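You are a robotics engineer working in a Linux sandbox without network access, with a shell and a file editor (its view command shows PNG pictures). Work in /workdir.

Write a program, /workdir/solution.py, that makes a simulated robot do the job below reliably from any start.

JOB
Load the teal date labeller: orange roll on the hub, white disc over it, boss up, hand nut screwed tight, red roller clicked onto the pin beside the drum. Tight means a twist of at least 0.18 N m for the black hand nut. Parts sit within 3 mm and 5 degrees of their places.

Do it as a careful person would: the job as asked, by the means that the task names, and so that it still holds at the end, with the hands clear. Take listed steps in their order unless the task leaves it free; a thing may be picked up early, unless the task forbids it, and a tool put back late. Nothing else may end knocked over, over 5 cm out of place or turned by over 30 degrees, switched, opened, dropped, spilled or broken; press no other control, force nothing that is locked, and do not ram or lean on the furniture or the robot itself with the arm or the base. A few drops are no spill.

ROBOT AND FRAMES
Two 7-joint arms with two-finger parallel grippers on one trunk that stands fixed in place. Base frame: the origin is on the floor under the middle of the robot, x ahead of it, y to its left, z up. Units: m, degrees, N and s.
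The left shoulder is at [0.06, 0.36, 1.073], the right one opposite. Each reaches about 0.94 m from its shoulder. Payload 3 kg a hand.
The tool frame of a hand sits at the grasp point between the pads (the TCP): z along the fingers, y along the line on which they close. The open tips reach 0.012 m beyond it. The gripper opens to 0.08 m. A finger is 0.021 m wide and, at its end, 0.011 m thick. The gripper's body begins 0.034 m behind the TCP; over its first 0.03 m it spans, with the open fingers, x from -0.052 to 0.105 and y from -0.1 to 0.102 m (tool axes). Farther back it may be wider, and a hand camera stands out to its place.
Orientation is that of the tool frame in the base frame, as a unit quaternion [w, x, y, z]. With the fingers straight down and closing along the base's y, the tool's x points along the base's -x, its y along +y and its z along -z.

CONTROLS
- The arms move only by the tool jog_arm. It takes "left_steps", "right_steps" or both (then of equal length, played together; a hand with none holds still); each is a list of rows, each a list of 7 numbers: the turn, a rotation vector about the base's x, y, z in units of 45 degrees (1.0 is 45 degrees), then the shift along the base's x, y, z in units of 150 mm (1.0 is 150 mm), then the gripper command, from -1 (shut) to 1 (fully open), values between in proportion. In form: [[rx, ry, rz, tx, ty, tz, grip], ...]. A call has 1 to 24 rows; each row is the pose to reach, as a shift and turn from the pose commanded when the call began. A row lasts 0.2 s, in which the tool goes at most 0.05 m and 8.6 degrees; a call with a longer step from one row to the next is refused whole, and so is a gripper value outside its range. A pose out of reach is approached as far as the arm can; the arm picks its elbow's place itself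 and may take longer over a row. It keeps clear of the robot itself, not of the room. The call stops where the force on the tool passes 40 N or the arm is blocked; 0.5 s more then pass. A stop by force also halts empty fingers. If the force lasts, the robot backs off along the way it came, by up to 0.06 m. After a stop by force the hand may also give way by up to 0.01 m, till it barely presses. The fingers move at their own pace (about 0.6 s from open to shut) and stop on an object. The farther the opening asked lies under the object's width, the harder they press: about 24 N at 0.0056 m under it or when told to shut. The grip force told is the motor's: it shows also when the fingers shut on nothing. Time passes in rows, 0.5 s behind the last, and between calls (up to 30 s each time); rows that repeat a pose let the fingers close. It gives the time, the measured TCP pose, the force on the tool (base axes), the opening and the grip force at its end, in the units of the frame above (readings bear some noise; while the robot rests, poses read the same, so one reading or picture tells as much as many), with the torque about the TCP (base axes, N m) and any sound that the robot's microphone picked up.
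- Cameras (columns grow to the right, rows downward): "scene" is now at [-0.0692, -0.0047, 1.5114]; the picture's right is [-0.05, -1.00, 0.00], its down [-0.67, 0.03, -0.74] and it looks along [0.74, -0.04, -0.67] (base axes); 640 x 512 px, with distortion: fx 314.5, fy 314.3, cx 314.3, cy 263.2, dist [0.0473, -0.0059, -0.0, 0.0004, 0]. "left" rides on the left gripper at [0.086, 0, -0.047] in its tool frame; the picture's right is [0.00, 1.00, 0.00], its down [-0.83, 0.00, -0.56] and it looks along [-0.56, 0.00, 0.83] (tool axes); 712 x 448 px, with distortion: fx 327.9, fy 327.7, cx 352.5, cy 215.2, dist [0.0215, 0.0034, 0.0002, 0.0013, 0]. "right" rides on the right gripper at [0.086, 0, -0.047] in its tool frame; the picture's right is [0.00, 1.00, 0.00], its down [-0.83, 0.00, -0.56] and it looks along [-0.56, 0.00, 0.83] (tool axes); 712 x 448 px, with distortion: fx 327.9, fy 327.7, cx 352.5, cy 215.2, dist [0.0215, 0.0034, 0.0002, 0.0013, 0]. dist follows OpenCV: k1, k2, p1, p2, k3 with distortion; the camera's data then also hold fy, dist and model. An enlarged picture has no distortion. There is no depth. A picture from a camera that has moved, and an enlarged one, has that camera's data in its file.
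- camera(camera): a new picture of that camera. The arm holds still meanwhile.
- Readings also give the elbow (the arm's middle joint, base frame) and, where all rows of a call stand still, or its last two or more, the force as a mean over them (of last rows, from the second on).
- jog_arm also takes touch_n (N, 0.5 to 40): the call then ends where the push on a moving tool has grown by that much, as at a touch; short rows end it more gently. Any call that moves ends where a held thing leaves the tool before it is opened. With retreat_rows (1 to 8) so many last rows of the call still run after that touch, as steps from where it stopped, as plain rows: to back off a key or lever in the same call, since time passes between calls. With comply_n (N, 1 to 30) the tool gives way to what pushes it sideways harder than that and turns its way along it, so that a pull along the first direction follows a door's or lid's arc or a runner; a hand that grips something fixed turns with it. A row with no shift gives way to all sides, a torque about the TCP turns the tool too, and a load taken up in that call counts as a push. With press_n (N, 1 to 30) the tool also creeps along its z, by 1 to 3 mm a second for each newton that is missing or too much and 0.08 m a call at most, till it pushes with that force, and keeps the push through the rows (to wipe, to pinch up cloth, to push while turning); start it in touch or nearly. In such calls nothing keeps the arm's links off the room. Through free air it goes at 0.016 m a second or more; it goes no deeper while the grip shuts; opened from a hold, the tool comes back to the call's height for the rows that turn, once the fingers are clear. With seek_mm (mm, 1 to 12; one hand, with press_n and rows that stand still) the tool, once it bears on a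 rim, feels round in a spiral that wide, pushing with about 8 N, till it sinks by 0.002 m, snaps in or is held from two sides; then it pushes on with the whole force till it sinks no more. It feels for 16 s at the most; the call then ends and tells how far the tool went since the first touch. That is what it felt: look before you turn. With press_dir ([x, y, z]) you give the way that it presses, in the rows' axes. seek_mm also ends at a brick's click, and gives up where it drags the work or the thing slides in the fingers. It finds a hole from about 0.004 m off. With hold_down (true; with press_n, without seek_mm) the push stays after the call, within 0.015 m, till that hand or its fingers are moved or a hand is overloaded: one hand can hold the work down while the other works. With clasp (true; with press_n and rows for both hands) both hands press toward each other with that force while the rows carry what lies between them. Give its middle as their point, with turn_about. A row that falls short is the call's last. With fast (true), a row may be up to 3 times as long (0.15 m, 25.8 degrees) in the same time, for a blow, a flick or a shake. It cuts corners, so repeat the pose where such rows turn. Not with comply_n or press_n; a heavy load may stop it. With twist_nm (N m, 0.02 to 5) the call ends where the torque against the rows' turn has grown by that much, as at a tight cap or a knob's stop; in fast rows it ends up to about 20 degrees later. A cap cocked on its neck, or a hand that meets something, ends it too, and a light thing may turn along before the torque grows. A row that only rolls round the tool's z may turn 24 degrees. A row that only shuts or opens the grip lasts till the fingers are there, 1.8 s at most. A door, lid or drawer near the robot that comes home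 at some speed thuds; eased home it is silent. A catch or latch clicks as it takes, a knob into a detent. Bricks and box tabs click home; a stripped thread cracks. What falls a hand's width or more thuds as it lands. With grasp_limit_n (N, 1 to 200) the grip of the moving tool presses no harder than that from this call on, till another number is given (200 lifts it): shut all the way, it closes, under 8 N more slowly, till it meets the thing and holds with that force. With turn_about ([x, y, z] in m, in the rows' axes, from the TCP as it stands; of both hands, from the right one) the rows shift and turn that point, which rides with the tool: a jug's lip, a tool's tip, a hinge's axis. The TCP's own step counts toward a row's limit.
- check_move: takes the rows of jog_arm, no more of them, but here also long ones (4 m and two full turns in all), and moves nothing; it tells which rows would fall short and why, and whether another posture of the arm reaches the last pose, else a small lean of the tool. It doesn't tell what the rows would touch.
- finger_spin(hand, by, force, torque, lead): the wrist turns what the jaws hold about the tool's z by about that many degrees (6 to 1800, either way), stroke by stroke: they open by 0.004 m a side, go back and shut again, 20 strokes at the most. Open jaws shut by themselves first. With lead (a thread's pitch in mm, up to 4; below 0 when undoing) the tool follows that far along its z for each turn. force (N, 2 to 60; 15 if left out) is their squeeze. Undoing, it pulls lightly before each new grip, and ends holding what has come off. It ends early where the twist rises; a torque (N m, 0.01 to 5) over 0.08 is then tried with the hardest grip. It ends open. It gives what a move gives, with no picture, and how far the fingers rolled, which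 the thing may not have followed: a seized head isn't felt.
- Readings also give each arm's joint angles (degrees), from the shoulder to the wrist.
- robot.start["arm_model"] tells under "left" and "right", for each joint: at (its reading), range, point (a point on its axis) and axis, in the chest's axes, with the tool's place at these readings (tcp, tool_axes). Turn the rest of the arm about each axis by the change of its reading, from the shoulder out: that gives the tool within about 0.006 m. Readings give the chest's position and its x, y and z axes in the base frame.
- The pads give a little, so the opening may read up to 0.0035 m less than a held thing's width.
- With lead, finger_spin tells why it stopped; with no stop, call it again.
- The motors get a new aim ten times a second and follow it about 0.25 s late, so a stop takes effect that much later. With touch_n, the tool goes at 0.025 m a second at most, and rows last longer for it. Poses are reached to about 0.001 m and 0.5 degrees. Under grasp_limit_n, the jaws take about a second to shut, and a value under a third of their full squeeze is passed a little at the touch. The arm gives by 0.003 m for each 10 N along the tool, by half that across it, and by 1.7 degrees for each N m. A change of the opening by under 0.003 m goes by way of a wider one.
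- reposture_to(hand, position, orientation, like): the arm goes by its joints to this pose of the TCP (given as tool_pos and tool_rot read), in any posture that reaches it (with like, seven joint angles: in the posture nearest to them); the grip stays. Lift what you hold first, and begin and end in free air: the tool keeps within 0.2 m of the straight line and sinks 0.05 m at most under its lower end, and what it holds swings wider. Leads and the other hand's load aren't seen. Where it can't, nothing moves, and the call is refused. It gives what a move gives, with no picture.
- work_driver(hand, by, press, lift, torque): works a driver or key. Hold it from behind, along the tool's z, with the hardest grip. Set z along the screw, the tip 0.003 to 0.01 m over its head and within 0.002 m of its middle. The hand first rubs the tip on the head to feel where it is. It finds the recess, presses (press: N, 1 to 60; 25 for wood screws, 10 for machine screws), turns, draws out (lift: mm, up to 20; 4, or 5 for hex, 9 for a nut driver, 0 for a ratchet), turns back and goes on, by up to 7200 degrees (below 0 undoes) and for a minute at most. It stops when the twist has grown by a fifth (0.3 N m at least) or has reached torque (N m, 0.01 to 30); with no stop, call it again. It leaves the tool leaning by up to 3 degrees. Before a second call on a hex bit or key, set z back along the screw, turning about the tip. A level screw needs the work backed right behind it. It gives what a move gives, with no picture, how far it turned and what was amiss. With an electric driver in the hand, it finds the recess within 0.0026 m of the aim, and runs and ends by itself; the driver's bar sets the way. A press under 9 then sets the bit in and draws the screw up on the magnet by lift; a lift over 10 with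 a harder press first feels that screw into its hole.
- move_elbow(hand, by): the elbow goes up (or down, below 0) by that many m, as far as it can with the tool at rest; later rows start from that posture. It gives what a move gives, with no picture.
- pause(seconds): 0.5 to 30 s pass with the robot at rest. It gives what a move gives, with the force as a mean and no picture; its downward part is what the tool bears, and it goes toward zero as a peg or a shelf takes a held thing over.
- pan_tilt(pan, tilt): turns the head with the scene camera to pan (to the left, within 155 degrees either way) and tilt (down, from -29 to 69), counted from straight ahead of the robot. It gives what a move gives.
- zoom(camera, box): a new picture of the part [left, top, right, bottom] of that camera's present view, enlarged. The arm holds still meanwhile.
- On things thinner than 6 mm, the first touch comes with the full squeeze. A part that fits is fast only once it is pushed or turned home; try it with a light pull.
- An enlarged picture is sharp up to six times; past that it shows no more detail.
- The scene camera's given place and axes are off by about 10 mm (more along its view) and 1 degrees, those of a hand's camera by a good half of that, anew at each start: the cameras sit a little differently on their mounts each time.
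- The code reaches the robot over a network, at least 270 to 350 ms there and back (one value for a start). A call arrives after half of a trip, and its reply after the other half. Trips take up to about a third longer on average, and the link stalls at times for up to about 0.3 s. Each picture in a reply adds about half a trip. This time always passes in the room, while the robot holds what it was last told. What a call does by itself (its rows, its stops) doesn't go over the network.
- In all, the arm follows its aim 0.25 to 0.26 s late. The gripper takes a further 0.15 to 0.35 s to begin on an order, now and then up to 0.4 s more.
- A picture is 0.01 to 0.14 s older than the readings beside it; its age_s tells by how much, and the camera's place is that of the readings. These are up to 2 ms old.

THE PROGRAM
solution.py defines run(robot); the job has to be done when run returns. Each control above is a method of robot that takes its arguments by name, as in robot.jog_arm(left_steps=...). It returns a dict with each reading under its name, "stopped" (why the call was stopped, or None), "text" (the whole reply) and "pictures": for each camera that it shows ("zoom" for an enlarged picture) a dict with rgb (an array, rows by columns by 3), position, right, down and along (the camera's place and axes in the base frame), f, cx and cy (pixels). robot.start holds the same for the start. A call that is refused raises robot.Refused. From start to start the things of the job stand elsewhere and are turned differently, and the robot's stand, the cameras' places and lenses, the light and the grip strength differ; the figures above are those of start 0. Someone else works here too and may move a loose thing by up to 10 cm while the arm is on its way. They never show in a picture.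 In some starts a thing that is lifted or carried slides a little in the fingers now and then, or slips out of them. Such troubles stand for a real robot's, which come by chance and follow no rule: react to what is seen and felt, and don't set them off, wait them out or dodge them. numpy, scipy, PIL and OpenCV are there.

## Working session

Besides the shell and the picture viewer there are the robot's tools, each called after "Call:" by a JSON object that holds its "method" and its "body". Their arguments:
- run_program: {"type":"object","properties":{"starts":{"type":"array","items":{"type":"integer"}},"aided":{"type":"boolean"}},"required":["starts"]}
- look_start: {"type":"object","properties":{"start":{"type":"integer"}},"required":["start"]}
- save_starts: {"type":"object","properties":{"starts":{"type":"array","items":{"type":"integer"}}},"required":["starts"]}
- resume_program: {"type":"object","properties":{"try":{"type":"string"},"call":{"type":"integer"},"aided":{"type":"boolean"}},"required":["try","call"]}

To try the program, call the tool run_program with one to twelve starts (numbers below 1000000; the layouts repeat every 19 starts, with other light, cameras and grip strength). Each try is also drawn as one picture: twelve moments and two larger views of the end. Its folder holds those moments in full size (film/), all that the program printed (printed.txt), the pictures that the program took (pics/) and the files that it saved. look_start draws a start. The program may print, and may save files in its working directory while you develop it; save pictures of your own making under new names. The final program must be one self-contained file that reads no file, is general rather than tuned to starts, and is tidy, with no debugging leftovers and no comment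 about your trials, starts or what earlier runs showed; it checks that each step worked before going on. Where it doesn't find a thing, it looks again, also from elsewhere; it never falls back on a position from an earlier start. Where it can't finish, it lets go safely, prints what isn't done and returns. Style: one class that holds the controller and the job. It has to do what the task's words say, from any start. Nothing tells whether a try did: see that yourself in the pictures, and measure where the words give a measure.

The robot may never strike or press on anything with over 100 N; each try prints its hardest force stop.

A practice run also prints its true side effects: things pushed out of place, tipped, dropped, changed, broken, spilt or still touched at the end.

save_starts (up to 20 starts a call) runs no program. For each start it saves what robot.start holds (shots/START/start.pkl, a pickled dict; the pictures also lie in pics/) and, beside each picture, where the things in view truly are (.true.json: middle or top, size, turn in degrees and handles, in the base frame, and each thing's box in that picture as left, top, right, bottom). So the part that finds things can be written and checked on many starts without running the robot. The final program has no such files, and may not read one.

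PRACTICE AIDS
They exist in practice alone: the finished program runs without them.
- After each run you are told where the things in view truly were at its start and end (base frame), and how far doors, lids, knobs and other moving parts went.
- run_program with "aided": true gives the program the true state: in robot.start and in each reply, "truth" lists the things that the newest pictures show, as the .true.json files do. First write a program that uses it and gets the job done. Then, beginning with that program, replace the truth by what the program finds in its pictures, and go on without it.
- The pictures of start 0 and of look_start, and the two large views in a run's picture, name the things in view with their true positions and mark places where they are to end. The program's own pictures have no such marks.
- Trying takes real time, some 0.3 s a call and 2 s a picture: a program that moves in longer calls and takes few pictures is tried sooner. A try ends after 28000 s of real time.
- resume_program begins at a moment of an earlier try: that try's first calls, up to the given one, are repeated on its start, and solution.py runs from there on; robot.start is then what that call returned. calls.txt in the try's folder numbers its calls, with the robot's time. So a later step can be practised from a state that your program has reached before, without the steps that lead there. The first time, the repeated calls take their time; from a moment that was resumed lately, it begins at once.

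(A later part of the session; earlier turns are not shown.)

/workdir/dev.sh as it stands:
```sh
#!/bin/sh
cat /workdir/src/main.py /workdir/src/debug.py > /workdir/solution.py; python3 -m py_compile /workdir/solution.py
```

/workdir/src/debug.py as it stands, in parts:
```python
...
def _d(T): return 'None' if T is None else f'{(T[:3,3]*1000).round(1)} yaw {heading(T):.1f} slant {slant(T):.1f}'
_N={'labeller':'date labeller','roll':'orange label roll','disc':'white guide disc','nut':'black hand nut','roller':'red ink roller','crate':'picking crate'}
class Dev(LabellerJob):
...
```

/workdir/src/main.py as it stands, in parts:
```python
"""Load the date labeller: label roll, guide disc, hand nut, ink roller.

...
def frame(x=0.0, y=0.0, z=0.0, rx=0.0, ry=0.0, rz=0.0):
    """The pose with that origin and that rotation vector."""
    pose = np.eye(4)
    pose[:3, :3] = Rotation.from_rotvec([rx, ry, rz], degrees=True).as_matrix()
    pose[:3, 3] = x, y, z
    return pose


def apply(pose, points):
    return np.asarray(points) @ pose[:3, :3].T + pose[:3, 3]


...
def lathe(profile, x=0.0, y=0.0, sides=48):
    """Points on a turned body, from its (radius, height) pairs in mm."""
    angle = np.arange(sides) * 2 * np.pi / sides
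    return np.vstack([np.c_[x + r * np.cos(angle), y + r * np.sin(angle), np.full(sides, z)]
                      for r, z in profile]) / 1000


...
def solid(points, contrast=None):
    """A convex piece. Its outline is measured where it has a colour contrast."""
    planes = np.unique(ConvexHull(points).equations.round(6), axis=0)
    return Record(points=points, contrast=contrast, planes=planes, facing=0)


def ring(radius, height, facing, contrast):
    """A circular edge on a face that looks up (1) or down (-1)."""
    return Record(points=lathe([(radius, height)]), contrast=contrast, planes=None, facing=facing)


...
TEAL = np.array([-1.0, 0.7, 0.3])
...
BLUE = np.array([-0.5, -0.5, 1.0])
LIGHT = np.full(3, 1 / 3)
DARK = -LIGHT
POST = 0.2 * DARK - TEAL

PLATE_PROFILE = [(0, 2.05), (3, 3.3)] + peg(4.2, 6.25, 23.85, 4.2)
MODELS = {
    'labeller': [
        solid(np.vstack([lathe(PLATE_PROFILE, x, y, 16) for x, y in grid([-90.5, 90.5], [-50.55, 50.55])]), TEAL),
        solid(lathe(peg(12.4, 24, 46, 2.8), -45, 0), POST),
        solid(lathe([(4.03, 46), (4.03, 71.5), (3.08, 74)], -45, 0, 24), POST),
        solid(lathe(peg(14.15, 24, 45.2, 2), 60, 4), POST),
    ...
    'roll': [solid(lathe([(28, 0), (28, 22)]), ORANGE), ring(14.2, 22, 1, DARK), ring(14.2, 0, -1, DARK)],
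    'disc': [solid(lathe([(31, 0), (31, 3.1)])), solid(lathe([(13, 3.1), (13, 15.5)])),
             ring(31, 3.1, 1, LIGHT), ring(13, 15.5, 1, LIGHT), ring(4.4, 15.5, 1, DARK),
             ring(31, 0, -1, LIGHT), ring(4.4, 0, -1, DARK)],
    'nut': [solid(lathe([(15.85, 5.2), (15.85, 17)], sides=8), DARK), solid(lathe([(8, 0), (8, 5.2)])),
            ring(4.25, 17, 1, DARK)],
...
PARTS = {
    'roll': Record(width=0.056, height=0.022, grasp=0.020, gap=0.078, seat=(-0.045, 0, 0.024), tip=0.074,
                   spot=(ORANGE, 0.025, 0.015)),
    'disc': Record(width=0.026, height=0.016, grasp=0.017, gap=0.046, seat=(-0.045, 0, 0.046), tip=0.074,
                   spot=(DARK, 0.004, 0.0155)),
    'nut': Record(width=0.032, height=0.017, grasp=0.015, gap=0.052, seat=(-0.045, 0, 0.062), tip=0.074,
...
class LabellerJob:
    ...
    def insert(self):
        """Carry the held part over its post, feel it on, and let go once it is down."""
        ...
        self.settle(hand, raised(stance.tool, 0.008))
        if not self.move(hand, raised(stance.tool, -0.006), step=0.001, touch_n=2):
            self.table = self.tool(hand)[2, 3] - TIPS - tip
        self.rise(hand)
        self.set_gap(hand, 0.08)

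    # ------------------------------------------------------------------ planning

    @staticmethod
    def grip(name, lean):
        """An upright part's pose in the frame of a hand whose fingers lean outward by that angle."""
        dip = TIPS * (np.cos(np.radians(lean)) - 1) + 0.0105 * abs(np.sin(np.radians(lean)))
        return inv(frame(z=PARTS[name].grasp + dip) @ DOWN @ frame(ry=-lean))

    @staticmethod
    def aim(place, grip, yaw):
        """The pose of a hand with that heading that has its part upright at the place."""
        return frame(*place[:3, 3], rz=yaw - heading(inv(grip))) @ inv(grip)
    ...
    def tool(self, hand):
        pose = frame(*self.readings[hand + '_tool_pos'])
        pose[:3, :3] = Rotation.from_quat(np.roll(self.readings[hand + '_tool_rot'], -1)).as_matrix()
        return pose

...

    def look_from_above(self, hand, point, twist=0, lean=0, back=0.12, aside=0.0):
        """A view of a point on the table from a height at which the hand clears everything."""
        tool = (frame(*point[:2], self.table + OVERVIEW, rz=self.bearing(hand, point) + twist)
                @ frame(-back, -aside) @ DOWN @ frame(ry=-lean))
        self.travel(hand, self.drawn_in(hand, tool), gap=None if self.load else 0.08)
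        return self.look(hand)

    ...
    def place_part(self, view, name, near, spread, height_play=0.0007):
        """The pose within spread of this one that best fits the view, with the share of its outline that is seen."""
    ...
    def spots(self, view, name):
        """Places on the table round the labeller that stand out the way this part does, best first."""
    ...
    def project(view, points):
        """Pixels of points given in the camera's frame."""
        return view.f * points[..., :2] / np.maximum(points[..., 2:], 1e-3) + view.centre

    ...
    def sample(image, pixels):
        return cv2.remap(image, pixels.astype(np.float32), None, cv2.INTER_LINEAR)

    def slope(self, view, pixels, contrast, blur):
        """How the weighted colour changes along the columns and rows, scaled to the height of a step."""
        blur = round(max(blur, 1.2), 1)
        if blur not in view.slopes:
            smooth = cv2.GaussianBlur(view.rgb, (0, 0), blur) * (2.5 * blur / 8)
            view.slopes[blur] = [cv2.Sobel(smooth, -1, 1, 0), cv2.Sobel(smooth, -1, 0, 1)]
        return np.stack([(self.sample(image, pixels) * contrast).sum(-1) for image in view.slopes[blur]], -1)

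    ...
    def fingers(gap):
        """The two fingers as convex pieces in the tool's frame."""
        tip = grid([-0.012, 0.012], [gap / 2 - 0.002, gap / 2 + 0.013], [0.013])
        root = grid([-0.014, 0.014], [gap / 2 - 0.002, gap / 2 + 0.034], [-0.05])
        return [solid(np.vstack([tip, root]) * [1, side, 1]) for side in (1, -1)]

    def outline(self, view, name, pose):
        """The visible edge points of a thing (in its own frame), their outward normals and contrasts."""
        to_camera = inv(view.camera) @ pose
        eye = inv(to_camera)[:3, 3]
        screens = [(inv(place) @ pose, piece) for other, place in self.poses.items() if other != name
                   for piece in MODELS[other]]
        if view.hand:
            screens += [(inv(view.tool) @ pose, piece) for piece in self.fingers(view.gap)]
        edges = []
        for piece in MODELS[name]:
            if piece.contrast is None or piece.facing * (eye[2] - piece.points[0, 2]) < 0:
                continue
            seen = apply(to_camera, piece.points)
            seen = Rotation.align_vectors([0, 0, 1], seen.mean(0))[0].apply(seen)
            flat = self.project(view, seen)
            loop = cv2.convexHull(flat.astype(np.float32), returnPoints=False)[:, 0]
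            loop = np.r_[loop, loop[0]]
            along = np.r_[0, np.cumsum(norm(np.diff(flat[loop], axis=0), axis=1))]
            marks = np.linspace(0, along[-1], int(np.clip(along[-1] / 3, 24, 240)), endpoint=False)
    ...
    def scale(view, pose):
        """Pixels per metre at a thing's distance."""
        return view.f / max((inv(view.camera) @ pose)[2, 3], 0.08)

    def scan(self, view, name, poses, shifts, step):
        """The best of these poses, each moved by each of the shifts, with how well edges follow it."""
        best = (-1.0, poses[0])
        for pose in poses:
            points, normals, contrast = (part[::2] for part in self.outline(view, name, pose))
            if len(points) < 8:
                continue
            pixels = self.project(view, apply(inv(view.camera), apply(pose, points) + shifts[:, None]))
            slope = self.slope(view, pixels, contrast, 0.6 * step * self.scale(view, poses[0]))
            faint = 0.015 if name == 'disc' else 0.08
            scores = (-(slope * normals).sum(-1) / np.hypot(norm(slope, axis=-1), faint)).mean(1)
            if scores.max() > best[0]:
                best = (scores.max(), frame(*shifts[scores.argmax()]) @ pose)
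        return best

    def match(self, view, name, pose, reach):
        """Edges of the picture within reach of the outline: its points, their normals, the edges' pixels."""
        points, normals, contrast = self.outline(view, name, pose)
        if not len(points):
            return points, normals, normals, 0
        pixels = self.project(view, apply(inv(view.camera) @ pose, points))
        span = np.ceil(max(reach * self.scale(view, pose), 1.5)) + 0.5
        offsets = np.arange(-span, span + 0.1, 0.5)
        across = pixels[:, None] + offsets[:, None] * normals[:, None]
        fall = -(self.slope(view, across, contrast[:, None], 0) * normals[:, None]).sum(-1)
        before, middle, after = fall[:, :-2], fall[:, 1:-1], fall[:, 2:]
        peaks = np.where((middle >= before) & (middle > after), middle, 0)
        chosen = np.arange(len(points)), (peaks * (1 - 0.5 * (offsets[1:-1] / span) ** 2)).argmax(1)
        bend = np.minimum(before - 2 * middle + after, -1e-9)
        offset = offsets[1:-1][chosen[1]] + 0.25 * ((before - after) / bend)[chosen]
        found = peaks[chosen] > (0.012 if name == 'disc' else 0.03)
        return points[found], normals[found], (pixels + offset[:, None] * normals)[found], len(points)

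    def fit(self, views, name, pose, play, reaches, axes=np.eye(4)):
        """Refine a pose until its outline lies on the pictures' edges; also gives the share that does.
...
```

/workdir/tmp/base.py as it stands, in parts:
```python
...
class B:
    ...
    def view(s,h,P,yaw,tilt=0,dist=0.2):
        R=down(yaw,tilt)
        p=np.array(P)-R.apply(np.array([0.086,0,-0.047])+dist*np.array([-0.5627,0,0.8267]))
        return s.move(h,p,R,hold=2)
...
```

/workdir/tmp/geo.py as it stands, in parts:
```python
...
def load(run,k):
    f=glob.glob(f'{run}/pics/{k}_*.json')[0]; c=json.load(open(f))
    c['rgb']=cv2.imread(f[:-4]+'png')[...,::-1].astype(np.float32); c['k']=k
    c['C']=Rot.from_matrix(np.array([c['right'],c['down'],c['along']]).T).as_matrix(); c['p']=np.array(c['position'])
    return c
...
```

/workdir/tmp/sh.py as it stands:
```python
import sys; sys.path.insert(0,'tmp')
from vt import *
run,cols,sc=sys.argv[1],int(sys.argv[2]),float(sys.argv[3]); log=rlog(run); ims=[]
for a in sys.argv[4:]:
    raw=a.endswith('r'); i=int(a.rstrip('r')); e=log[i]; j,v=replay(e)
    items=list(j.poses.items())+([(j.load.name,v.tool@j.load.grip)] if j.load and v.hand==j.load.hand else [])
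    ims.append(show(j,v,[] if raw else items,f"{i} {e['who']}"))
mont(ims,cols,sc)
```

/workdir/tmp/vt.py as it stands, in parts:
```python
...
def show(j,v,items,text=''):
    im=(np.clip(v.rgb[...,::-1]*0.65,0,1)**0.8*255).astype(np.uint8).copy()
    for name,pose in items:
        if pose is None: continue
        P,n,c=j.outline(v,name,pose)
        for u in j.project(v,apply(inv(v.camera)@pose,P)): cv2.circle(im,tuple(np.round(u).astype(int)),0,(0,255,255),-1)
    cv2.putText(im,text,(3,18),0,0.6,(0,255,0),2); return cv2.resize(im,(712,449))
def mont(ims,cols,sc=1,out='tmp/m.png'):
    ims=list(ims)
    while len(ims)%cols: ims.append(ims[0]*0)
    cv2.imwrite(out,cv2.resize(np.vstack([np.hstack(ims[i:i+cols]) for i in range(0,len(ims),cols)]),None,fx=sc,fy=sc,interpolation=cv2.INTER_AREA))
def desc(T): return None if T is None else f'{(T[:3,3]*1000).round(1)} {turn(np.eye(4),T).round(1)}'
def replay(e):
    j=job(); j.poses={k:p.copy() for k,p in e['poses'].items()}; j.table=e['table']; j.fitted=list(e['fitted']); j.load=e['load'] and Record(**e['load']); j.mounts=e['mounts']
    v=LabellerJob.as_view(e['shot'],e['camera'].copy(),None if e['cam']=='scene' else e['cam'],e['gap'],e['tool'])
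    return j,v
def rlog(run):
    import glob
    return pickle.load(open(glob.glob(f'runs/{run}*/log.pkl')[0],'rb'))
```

View /workdir/tmp/m.png

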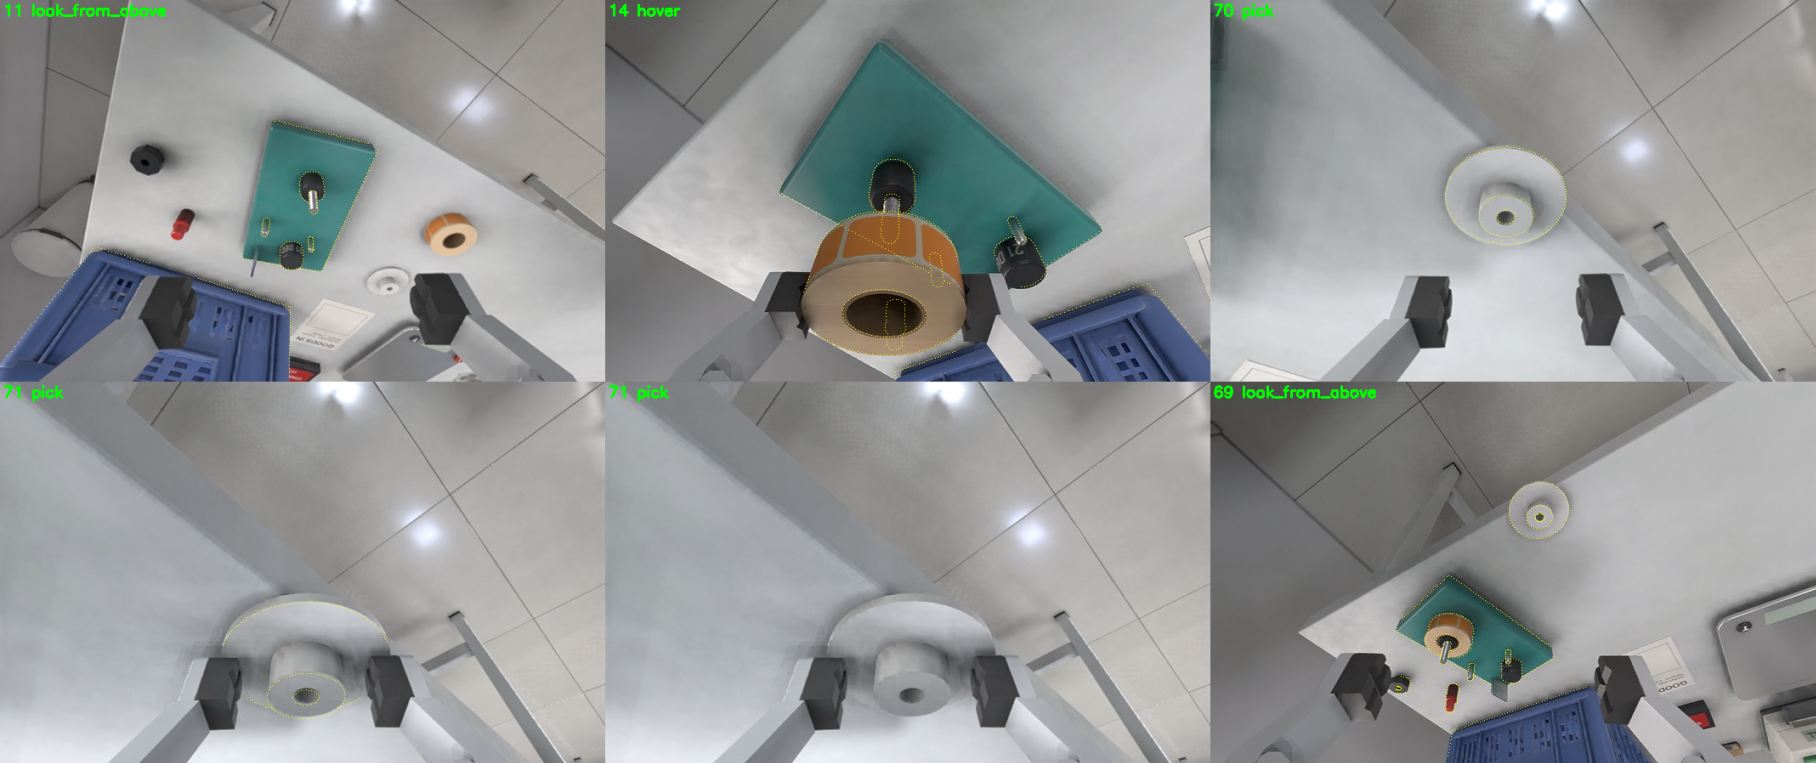

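```bash
cd /workdir; python3 - <<'E'
s=open('src/main.py').read()
def rep(a,b,n=1):
    global s
    assert s.count(a)>=1,a
    s=s.replace(a,b)
rep("""LIGHT = np.full(3, 1 / 3)
DARK = -LIGHT
""","""DARK = np.full(3, -1 / 3)
""")
rep("POST = 0.2 * DARK - TEAL\n","POST = 0.2 * DARK - TEAL\nANY = np.zeros(3)  # white on white: any change of colour counts\n")
rep("""    'disc': [solid(lathe([(31, 0), (31, 3.1)])), solid(lathe([(13, 3.1), (13, 15.5)])),
             ring(31, 3.1, 1, LIGHT), ring(13, 15.5, 1, LIGHT), ring(4.4, 15.5, 1, DARK),
             ring(31, 0, -1, LIGHT), ring(4.4, 0, -1, DARK)],
""","""    'disc': [solid(lathe([(31, 0), (31, 3.1)]), ANY), solid(lathe([(13, 3.1), (13, 15.5)])),
             ring(31, 3.1, 1, ANY), ring(13, 15.5, 1, ANY), ring(4.4, 15.5, 1, DARK),
             ring(31, 0, -1, ANY), ring(4.4, 0, -1, DARK)],
""")
a=s.index("    def slope(self"); b=s.index("    @staticmethod\n    def screened")
s=s[:a]+'''    def steps(self, view, pixels, normals, contrast, blur=0.0):
        """By how much the weighted colour drops along the normals at these pixels, and changes across them."""
        blur = round(max(blur, 1.2), 1)
        if blur not in view.slopes:
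            smooth = cv2.GaussianBlur(view.rgb, (0, 0), blur) * (2.5 * blur / 8)
            view.slopes[blur] = [cv2.Sobel(smooth, -1, 1, 0), cv2.Sobel(smooth, -1, 0, 1)]
        right, down = (self.sample(image, pixels) for image in view.slopes[blur])
        x, y = normals[..., :1], normals[..., 1:]
        drop, sideways = (np.where(contrast.any(-1), (slope * contrast).sum(-1), np.sqrt((slope ** 2).mean(-1)))
                          for slope in (-right * x - down * y, right * y - down * x))
        return drop, abs(sideways)

'''+s[b:]
rep("""            slope = self.slope(view, pixels, contrast, 0.6 * step * self.scale(view, poses[0]))
            faint = 0.015 if name == 'disc' else 0.08
            scores = (-(slope * normals).sum(-1) / np.hypot(norm(slope, axis=-1), faint)).mean(1)
""","""            drop, sideways = self.steps(view, pixels, normals, contrast, 0.6 * step * self.scale(view, poses[0]))
            faint = 0.015 if name == 'disc' else 0.06
            scores = (np.maximum(drop - sideways, 0) / np.sqrt(drop ** 2 + sideways ** 2 + faint ** 2)).mean(1)
""")
rep("""        fall = -(self.slope(view, across, contrast[:, None], 0) * normals[:, None]).sum(-1)
        before, middle, after = fall[:, :-2], fall[:, 1:-1], fall[:, 2:]
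        peaks = np.where((middle >= before) & (middle > after), middle, 0)
""","""        drop, sideways = self.steps(view, across, normals[:, None], contrast[:, None])
        before, middle, after = drop[:, :-2], drop[:, 1:-1], drop[:, 2:]
        peaks = np.where((middle >= before) & (middle > after) & (middle > 1.5 * sideways[:, 1:-1]), middle, 0)
""")
rep("""            screens += [(inv(view.tool) @ pose, piece) for piece in self.fingers(view.gap)]
""","""            screens += [(inv(view.tool) @ pose, piece) for piece in self.fingers(view.gap)]
        if self.load and self.load.hand == view.hand and self.load.name != name:
            screens += [(inv(view.tool @ self.load.grip) @ pose, piece) for piece in MODELS[self.load.name]]
""")
open('src/main.py','w').write(s)
E
cat > tmp/t7.py <<'E'
import sys; sys.path.insert(0,'tmp')
from vt import *
log=rlog(sys.argv[1])
N={'labeller':'date labeller','roll':'orange label roll','disc':'white guide disc','nut':'black hand nut','roller':'red ink roller'}
for i,e in enumerate(log):
    j,v=replay(e)
    if e['who']=='pick':
        name=min((n for n in j.poses if n in PARTS),key=lambda n:norm(j.poses[n][:2,3]-v.tool[:2,3]))
        T,sh=j.place_part(v,name,j.poses[name],0.012); print(i,'pick',name,desc(T),round(sh,2),'z',v.tool[2,3])
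    elif j.load and e['who'] in('hover','insert'):
        g=j.load.grip; T,sh=j.fit([v],j.load.name,v.tool@g,(0.002,0.0005,0.002,1,3,10*(j.load.name=='nut')),(0.002,0.001),v.tool)
        L,s2=j.fit([v],'labeller',j.poses['labeller'],(0.002, 0.002, 0, 0, 0, 1.5), (0.005, 0.0025, 0.0012))
        print(i,e['who'],j.load.name,desc(inv(g)@inv(v.tool)@T),round(sh,2),'lab',desc(L),round(s2,2))
    elif e['who']=='look_from_above' and 'labeller' in j.poses and 'crate' in j.poses and i%3==0:
        o=[]
        for name in PARTS:
            if name in j.fitted or (j.load and j.load.name==name): continue
            f=[j.place_part(v,name,frame(x,y,j.table),0.008 if name=='disc' else 0.024) for x,y in j.spots(v,name)]
            c=j.poses[name][:2,3] if name in j.poses else np.array(e['truth'][N[name]]['centre'][:2])
            o.append(f"{name} {max([s for T,s in f if norm(T[:2,3]-c)<0.005],default=0):.2f}/{max([s for T,s in f if norm(T[:2,3]-c)>=0.005],default=0):.2f}")
        print(i,'over',*o)
E
python3 tmp/t7.py 010
```

```text
6 over roll 0.00/0.55 disc 0.00/0.76 nut 0.00/0.98 roller 0.00/0.55
9 over roll 0.00/0.53 disc 0.00/0.67 nut 0.00/0.79 roller 0.00/0.58
12 pick roll [584.2 152.9 850.5] [0. 0. 0.] 0.89 z 0.9203
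13 pick roll [583.6 153.3 850.6] [0. 0. 0.] 0.91 z 0.869
14 hover roll [ 0.2 -0.1  0.2] [ 0.1 -0.1 -0. ] 0.95 lab [635.1 -38.3 850.5] [ 0.   0.  14.5] 0.76
15 over disc 0.87/0.49 nut 0.00/0.17 roller 0.00/0.00
18 over disc 0.91/0.49 nut 0.00/0.50 roller 0.00/0.45
19 hover roll [-0.1  0.   0. ] [ 0.1  0.  -0. ] 0.95 lab [634.5 -37.6 850.5] [ 0.   0.  14.4] 0.8
21 over disc 0.86/0.58 nut 1.00/0.33 roller 0.00/0.00
24 hover roll [-0.1 -0.   0. ] [ 0.  0. -0.] 0.93 lab [634.4 -38.5 850.5] [ 0.   0.  14.5] 0.8
27 over disc 0.80/0.56 nut 0.00/0.40 roller 0.42/0.00
29 hover roll [-0.  0. -0.] [ 0.  0. -0.] 0.91 lab [634.4 -38.3 850.5] [ 0.   0.  14.4] 0.84
30 insert roll [0.1 0.1 0.2] [ 0.1 -0.1 -0. ] 0.9 lab [635.2 -37.4 850.5] [ 0.   0.  13.4] 0.58
33 pick disc [704.5 150.8 851.1] [0. 0. 0.] 0.89 z 0.9159
34 pick disc [704.2 151.2 851.5] [0. 0. 0.] 0.83 z 0.8689
36 pick disc [704.1 150.7 851.4] [0. 0. 0.] 0.87 z 0.9164
37 pick disc [703.9 151.3 851.4] [0. 0. 0.] 0.85 z 0.8689
38 hover disc [-0.6  0.3  0.6] [0.4 0.6 0. ] 0.87 lab [635.2 -37.6 850.5] [ 0.   0.  14.1] 0.72
39 over nut 0.00/0.35 roller 0.00/0.00
42 over nut 0.00/0.46 roller 0.00/0.43
43 hover disc [ 0.1 -0.  -0.1] [ 0.3 -0.1  0.1] 0.39 lab [634.8 -37.7 850.5] [ 0.   0.  14.1] 0.7
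45 pick disc [ 568.2 -191.6  851.2] [0. 0. 0.] 0.88 z 0.9163
46 pick disc [ 568.4 -191.8  850.9] [0. 0. 0.] 0.8 z 0.8678
47 hover disc [-0.7  0.1  0.4] [-0.1  0.6 -0. ] 0.87 lab [634.3 -37.8 850.5] [ 0.   0.  14.1] 0.81
48 over nut 1.00/0.42 roller 1.00/0.52
51 hover disc [-0.7 -0.2  0.5] [0.1 0.4 0. ] 0.87 lab [633.  -37.2 850.5] [ 0.   0.  14.2] 0.91
54 over nut 0.00/0.12 roller 0.90/0.37
55 hover disc [-0.6 -0.1  0.4] [0.2 0.3 0. ] 0.86 lab [635.1 -37.1 850.5] [ 0.  0. 14.] 0.81
57 over nut 1.00/0.46 roller 0.97/0.00
59 hover disc [-0.6 -0.1  0.4] [0.3 0.3 0. ] 0.88 lab [633.3 -38.  850.5] [ 0.   0.  14.2] 0.85
60 over nut 1.00/0.43 roller 0.97/0.12
63 over disc 1.00/0.24 nut 0.97/0.34 roller 1.00/0.00
64 pick disc [514.9 121.5 851.7] [0. 0. 0.] 0.85 z 0.9188
65 pick disc [514.4 121.4 851.5] [0. 0. 0.] 0.92 z 0.8686
66 over disc 1.00/0.36 nut 1.00/0.43 roller 1.00/0.00
67 pick disc [514.6 121.4 851.4] [0. 0. 0.] 0.87 z 0.9179
68 pick disc [514.3 121.4 851.6] [0. 0. 0.] 0.88 z 0.8675
69 over disc 1.00/0.25 nut 0.94/0.33 roller 1.00/0.00
70 pick disc [514.7 121.6 851.5] [0. 0. 0.] 0.87 z 0.9162
71 pick disc [514.  121.3 851.1] [0. 0. 0.] 0.9 z 0.8668
```

```bash
cd /workdir; sed -n '258,306p' runs/010_start0/printed.txt | cut -c1-220; python3 tmp/sh.py 010 3 0.85 38 42 43 30 31 27
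```

```text
  fit disc [measure_load] [596.6 -51.7 921.1] yaw -19.7 slant 9.6 share 0.53 moved [-0.6  0.2 -0.2] truth [0.592, -0.048, 0.944] yaw -72.0 tilt 0 [0.936, 0.952]
  LOAD disc change [-5.5 -0.2 16. ] [-0.6  9.6 -0.1] now [-6.2 -0.2 32.8]
  fit labeller [follow_labeller] [635.2 -37.6 850.5] yaw 14.1 slant 0.0 share 0.50 moved [ 0.6 -0.2  0. ] truth [0.634, -0.038, 0.887] yaw 14.0 tilt 0 [0.85, 0.924]
   c153 t278.4 l n6  at [ 590.7  -48.9 1072.5] yaw -37 err [-1.1 -1.1  2. ] 0.0 F[0.0, -0.2, -0.2] T[-0.02, 0.01, 0.02] gap 0.0248 24.4  
   c154 t280.4 l n5  at [ 535.2   32.2 1070.3] yaw -35 err [-0.8  1.3 -0.2] 0.6 F[0.5, 0.0, 0.3] T[0.01, -0.01, 0.03] gap 0.0248 24.2  
  LOOK 39 c155 left look_from_above
  fit labeller [follow_labeller] [634.3 -37.5 850.5] yaw 14.1 slant 0.0 share 0.49 moved [-0.3 -0.1  0. ] truth [0.634, -0.038, 0.887] yaw 14.0 tilt 0 [0.85, 0.924]
  fit labeller [follow_labeller] [634.3 -37.5 850.5] yaw 14.1 slant 0.0 share 0.49 moved [-0.3 -0.1  0. ] truth [0.634, -0.038, 0.887] yaw 14.0 tilt 0 [0.85, 0.924]
  find nut None truth [0.658, -0.21, 0.858] yaw 68.0 tilt 0 [0.85, 0.867]
  find roller None truth [0.721, -0.152, 0.87] yaw -10.0 tilt 0 [0.85, 0.89]
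   c156 t283.8 l n6  at [ 515.9  -49.  1069.9] yaw 5 err [ 0.7 -0.5 -0.6] 0.3 F[-0.4, 0.0, 0.5] T[0.0, 0.0, -0.02] gap 0.0248 24.0  
  LOOK 40 c157 left look_from_above
  fit labeller [follow_labeller] [634.1 -37.7 850.5] yaw 14.1 slant 0.0 share 0.43 moved [-0.6 -0.4  0. ] truth [0.634, -0.038, 0.887] yaw 14.0 tilt 0 [0.85, 0.924]
  fit labeller [follow_labeller] [634.1 -37.7 850.5] yaw 14.1 slant 0.0 share 0.43 moved [-0.6 -0.4  0. ] truth [0.634, -0.038, 0.887] yaw 14.0 tilt 0 [0.85, 0.924]
  find nut [ 658.6 -209.7  850.5] yaw 23.2 slant 0.0 truth [0.658, -0.21, 0.858] yaw 68.0 tilt 0 [0.85, 0.867]
  find roller None truth [0.721, -0.152, 0.87] yaw -10.0 tilt 0 [0.85, 0.89]
   c158 t289.1 l n15  at [ 558.8  236.7 1070. ] yaw -51 err [ 0.1  1.2 -0.5] 0.3 F[0.1, 0.3, 0.6] T[-0.04, 0.0, 0.03] gap 0.0248 24.2  
  LOOK 41 c159 left look_from_above
  fit labeller [follow_labeller] [633.9 -39.  850.5] yaw 14.2 slant 0.0 share 0.37 moved [-0.7 -1.7  0. ] truth [0.634, -0.038, 0.887] yaw 14.0 tilt 0 [0.85, 0.924]
  fit labeller [follow_labeller] [633.9 -39.  850.5] yaw 14.2 slant 0.0 share 0.37 moved [-0.7 -1.7  0. ] truth [0.634, -0.038, 0.887] yaw 14.0 tilt 0 [0.85, 0.924]
  find nut None truth [0.658, -0.21, 0.858] yaw 68.0 tilt 0 [0.85, 0.867]
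  find roller None truth [0.721, -0.152, 0.87] yaw -10.0 tilt 0 [0.85, 0.89]
   c160 t295.5 l n20  at [ 516.9 -160.3 1071.4] yaw -14 err [-1.1 -1.2  0.9] 0.4 F[0.5, -0.3, 0.5] T[-0.02, -0.02, -0.01] gap 0.0248 24.2  
  LOOK 42 c161 left look_from_above
  fit labeller [follow_labeller] [634.5 -37.4 850.5] yaw 14.1 slant 0.0 share 0.91 moved [-0.1 -0.1  0. ] truth [0.634, -0.038, 0.887] yaw 14.0 tilt 0 [0.85, 0.924]
  find nut None truth [0.658, -0.21, 0.858] yaw 68.0 tilt 0 [0.85, 0.867]
  find roller None truth [0.721, -0.152, 0.87] yaw -10.0 tilt 0 [0.85, 0.89]
   c162 t299.1 l n7  at [ 582.2  -41.1 1070.6] yaw -37 err [ 0.2 -0.1  0.1] 0.6 F[-0.5, -0.8, 0.0] T[-0.02, 0.0, 0.04] gap 0.0248 23.9  
   c163 t301.2 l n6  at [581.8 -40.1 969.7] yaw -38 err [-0.2  0.9 -0.1] 0.1 F[-0.6, -0.2, 0.2] T[0.01, -0.03, 0.0] gap 0.0248 24.1  
  LOOK 43 c164 left hover
  fit disc [measure_load] [591.2 -47.9 938. ] yaw -19.5 slant 0.2 share 0.41 moved [ 0.5 -0.3 -0.4] truth [0.583, -0.041, 0.96] yaw -73.0 tilt 10 [0.945, 0.975]
  fit disc [measure_load] [583.5 -42.2 945. ] yaw -19.5 slant 0.4 share 0.26 moved [ 0.1 -0.3  0. ] truth [0.583, -0.041, 0.96] yaw -73.0 tilt 10 [0.945, 0.975]
Trying to put the disc over the roll: the disc cannot be made out between the fingers.
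   c165 t304.5 l n8  at [ 567.2 -189.   968.3] yaw -47 err [ 0.2 -0.4 -1.4] 0.4 F[-0.9, -0.2, -0.5] T[-0.02, 0.01, 0.0] gap 0.0248 24.3  
   c166 t305.8 l n2  at [ 567.9 -188.7  931.6] yaw -48 err [ 0.9 -0.1 -0.2] 0.5 F[-0.4, 0.3, 0.4] T[0.03, 0.03, 0.0] gap 0.0248 23.8  
   c167 t307.2 l n3  at [ 566.3 -188.1  898.8] yaw -47 err [-0.7  0.5  2. ] 0.4 F[-0.4, -0.6, -0.2] T[0.01, -0.02, -0.05] gap 0.0248 23.3  
   c168 t309.7 l n8 {'touch_n': 3} at [ 567.2 -189.4  875.5] yaw -47 err [ 0.2 -0.8 -1.3] 0.2 F[0.0, -0.1, 0.0] T[0.04, 0.0, -0.01] gap 0.0248 23.8  
   c169 t311.5 l n2  at [ 567.3 -189.4  875.7] yaw -47 err [0.1 0.  0.2] 0.5 F[0.1, -0.2, -0.4] T[0.0, -0.02, -0.01] gap 0.0373 0.1  
   c170 t313.2 l n4  at [ 567.3 -188.9  926.5] yaw -47 err [0.  0.5 0.8] 0.0 F[0.5, -0.9, -0.1] T[0.0, 0.01, 0.01] gap 0.0373 0.0  
   c171 t315.1 l n4  at [ 567.2 -189.1 1069.3] yaw -47 err [-0.1 -0.2 -1.2] 0.0 F[0.2, 0.1, 0.5] T[-0.01, 0.02, -0.03] gap 0.0373 0.0  
   c172 t319.2 l n16  at [ 399.   400.3 1202.2] yaw -0 err [-1.   0.3  2.2] 0.8 F[0.5, -0.1, 0.1] T[0.04, -0.01, 0.0] gap 0.0373 0.1  
   c173 t320.3 l n1  at [ 400.1  400.1 1199.6] yaw 0 err [ 0.1  0.1 -0.4] 0.4 F[0.4, -0.3, 0.3] T[0.0, 0.05, 0.0] gap 0.0373 0.1  
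   c174 t322.6 r n7  at [ 494.5 -165.2 1072. ] yaw 24 err [-0.5  1.4  1.5] 0.1 F[-0.2, -0.1, 0.0] T[0.0, -0.02, 0.0] gap 0.08 0.2  
   c175 t323.7 r n1  at [ 495.7 -166.5 1070.4] yaw 24 err [ 0.7  0.1 -0.1] 0.2 F[-0.2, 1.0, 0.6] T[-0.02, 0.01, 0.01] gap 0.08 0.1  
  LOOK 44 c176 right look_from_above
  fit labeller [follow_labeller] [634.6 -37.1 850.5] yaw 14.3 slant 0.0 share 0.91 moved [0.  0.4 0. ] truth [0.634, -0.038, 0.887] yaw 14.0 tilt 0 [0.85, 0.924]
  find disc [ 569.5 -191.7  850.5] yaw -0.0 slant 0.0 truth [0.569, -0.192, 0.858] yaw -82.0 tilt 0 [0.85, 0.866]
  find nut [ 658.7 -209.2  850.5] yaw 22.5 slant 0.0 truth [0.658, -0.21, 0.858] yaw 68.0 tilt 0 [0.85, 0.867]
  find roller [ 722.1 -151.   850.4] yaw -0.0 slant 0.0 truth [0.721, -0.152, 0.87] yaw -10.0 tilt 0 [0.85, 0.89]
```

View /workdir/tmp/m.png

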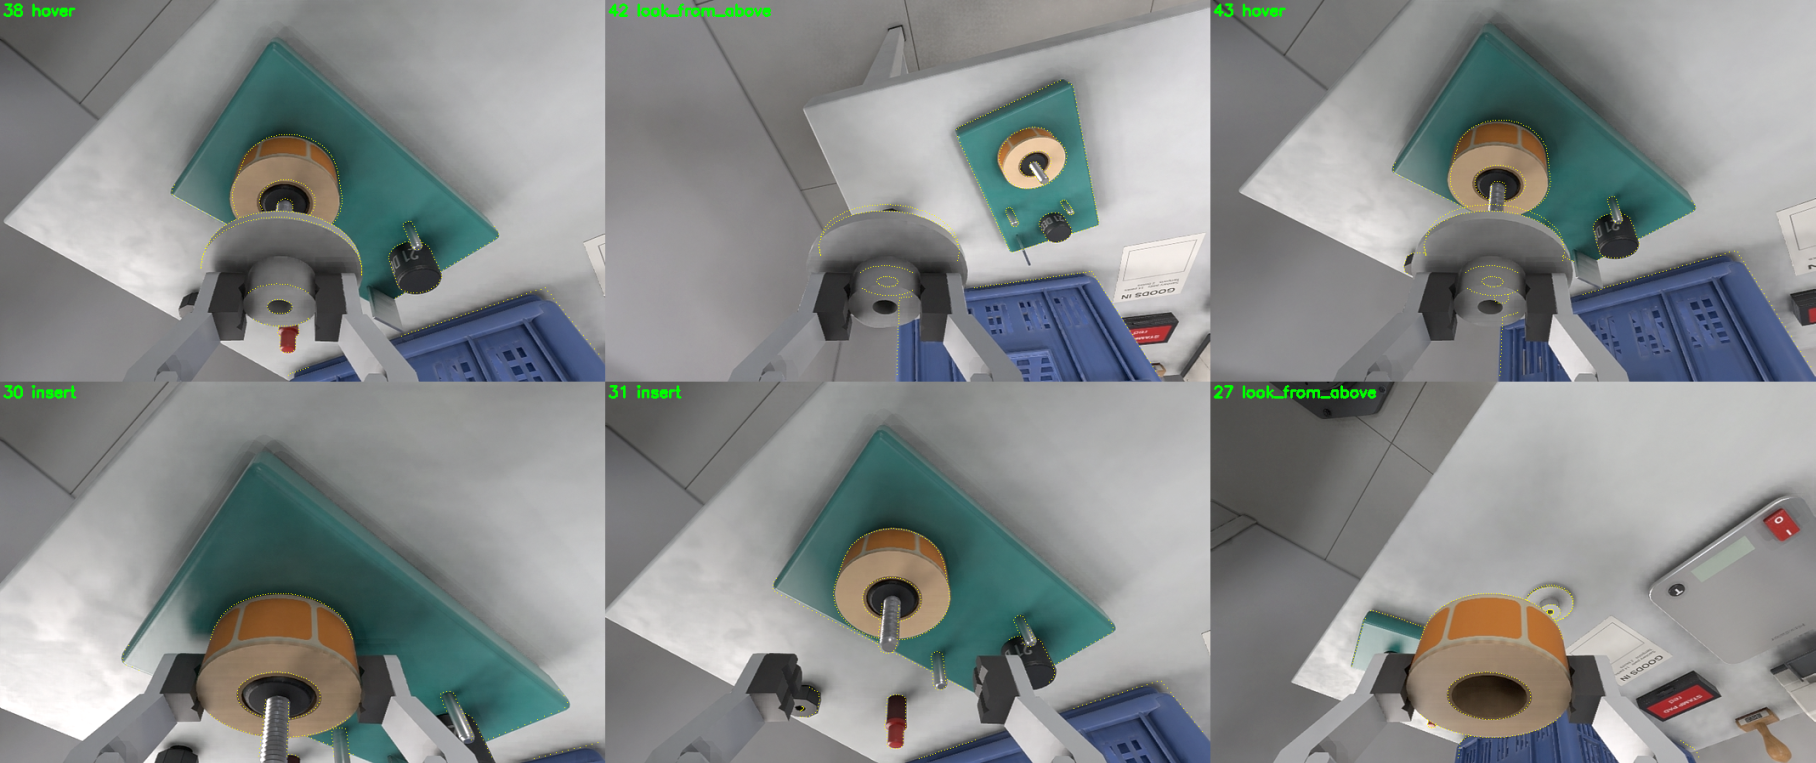

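```bash
cd /workdir; grep -rh -o "picking crate[^}]*}" runs/009_start0/printed.txt | head -2; python3 - <<'E'
import json,glob
for i in range(19):
    for f in glob.glob(f'shots/{i}/pics/*.true.json'):
        for t in json.load(open(f))['things']:
            if 'crate' in t['name']: print(i,t['centre'],t['size'],t['yaw'])
E
cat > tmp/t8.py <<'E'
import sys; sys.path.insert(0,'tmp')
from vt import *
log=rlog('010'); ims=[]
for i in (0,11,18,42,44,48):
    j,v=replay(log[i]); C=frame(1.025,-0.1,0.85); j.poses={}
    im=show(j,v,[],str(i)); sx=712/v.rgb.shape[1]; sy=449/v.rgb.shape[0]
    P=MODELS['crate'][0].points
    for a,b in itertools.combinations(P,2):
        if (a!=b).sum()==1:
            X=apply(inv(v.camera)@C,np.linspace(a,b,80)); X=X[X[:,2]>0.05]
            for u in j.project(v,X): cv2.circle(im,(int(u[0]*sx),int(u[1]*sy)),0,(0,255,255),-1)
    ims.append(im)
mont(ims,3,0.85)
# disc dimensions
def disc(R,z0,t,br,h,hr): return [solid(lathe([(R,z0),(R,t)]),ANY),solid(lathe([(br,t),(br,h)])),ring(R,t,1,ANY),ring(br,h,1,ANY),ring(hr,h,1,DARK)]
from scipy.optimize import least_squares
D=np.array([31,0,3.1,13,15.5,4.4])
for it in range(2):
    MODELS['disc']=disc(*D); data=[]
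    for i in (33,34,36,37,45,46,64,65,67,68,70,71):
        j,v=replay(log[i]); T,sh=j.place_part(v,'disc',j.poses['disc'],0.006); X,n,u,_=j.match(v,'disc',T,0.0008)
        r=norm(X[:,:2],axis=1)*1000; z=X[:,2]*1000; kind=np.where(r<8,0,np.where(r<20,1,np.where(z>D[2]-0.01,2,np.where(z<D[1]+0.01,3,4))))
        data.append((j,v,T,X[:,:2]/r[:,None],kind,n,u))
    def res(x):
        R,z0,t,br,h,hr=x[:6]; o=[]
        for k,(j,v,T,d,kind,n,u) in enumerate(data):
            X=np.c_[d*np.array([hr,br,R,R,R])[kind][:,None],np.array([h,h,t,z0,t/2])[kind]/1000]+[*T[:2,3]+x[6+2*k:8+2*k]/1000,0.85]
            o.append(((j.project(v,apply(inv(v.camera),X))-u)*n).sum(1))
        return np.concatenate(o)
    r=least_squares(res,np.r_[D,np.zeros(24)],loss='cauchy',f_scale=0.4); D=r.x[:6]; print(D,np.median(abs(r.fun)))
E
python3 tmp/t8.py
```

```text
picking crate': {'name': 'picking crate', 'centre': [1.025, -0.095, 0.935], 'size': [0.4, 0.3, 0.17], 'yaw': 0.0, 'tilt': 0, 'foot_top_z': [0.85, 1.02], 'handles': [[0.83, -0.095, 1.005], [1.22, -0.095, 1.005]]}
[30.9681  0.8065  4.6831 12.9498 16.6913  4.2822] 0.1811087364192771
[30.9587  0.8407  4.7227 12.9404 16.7192  4.2747] 0.1825481881700738
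```

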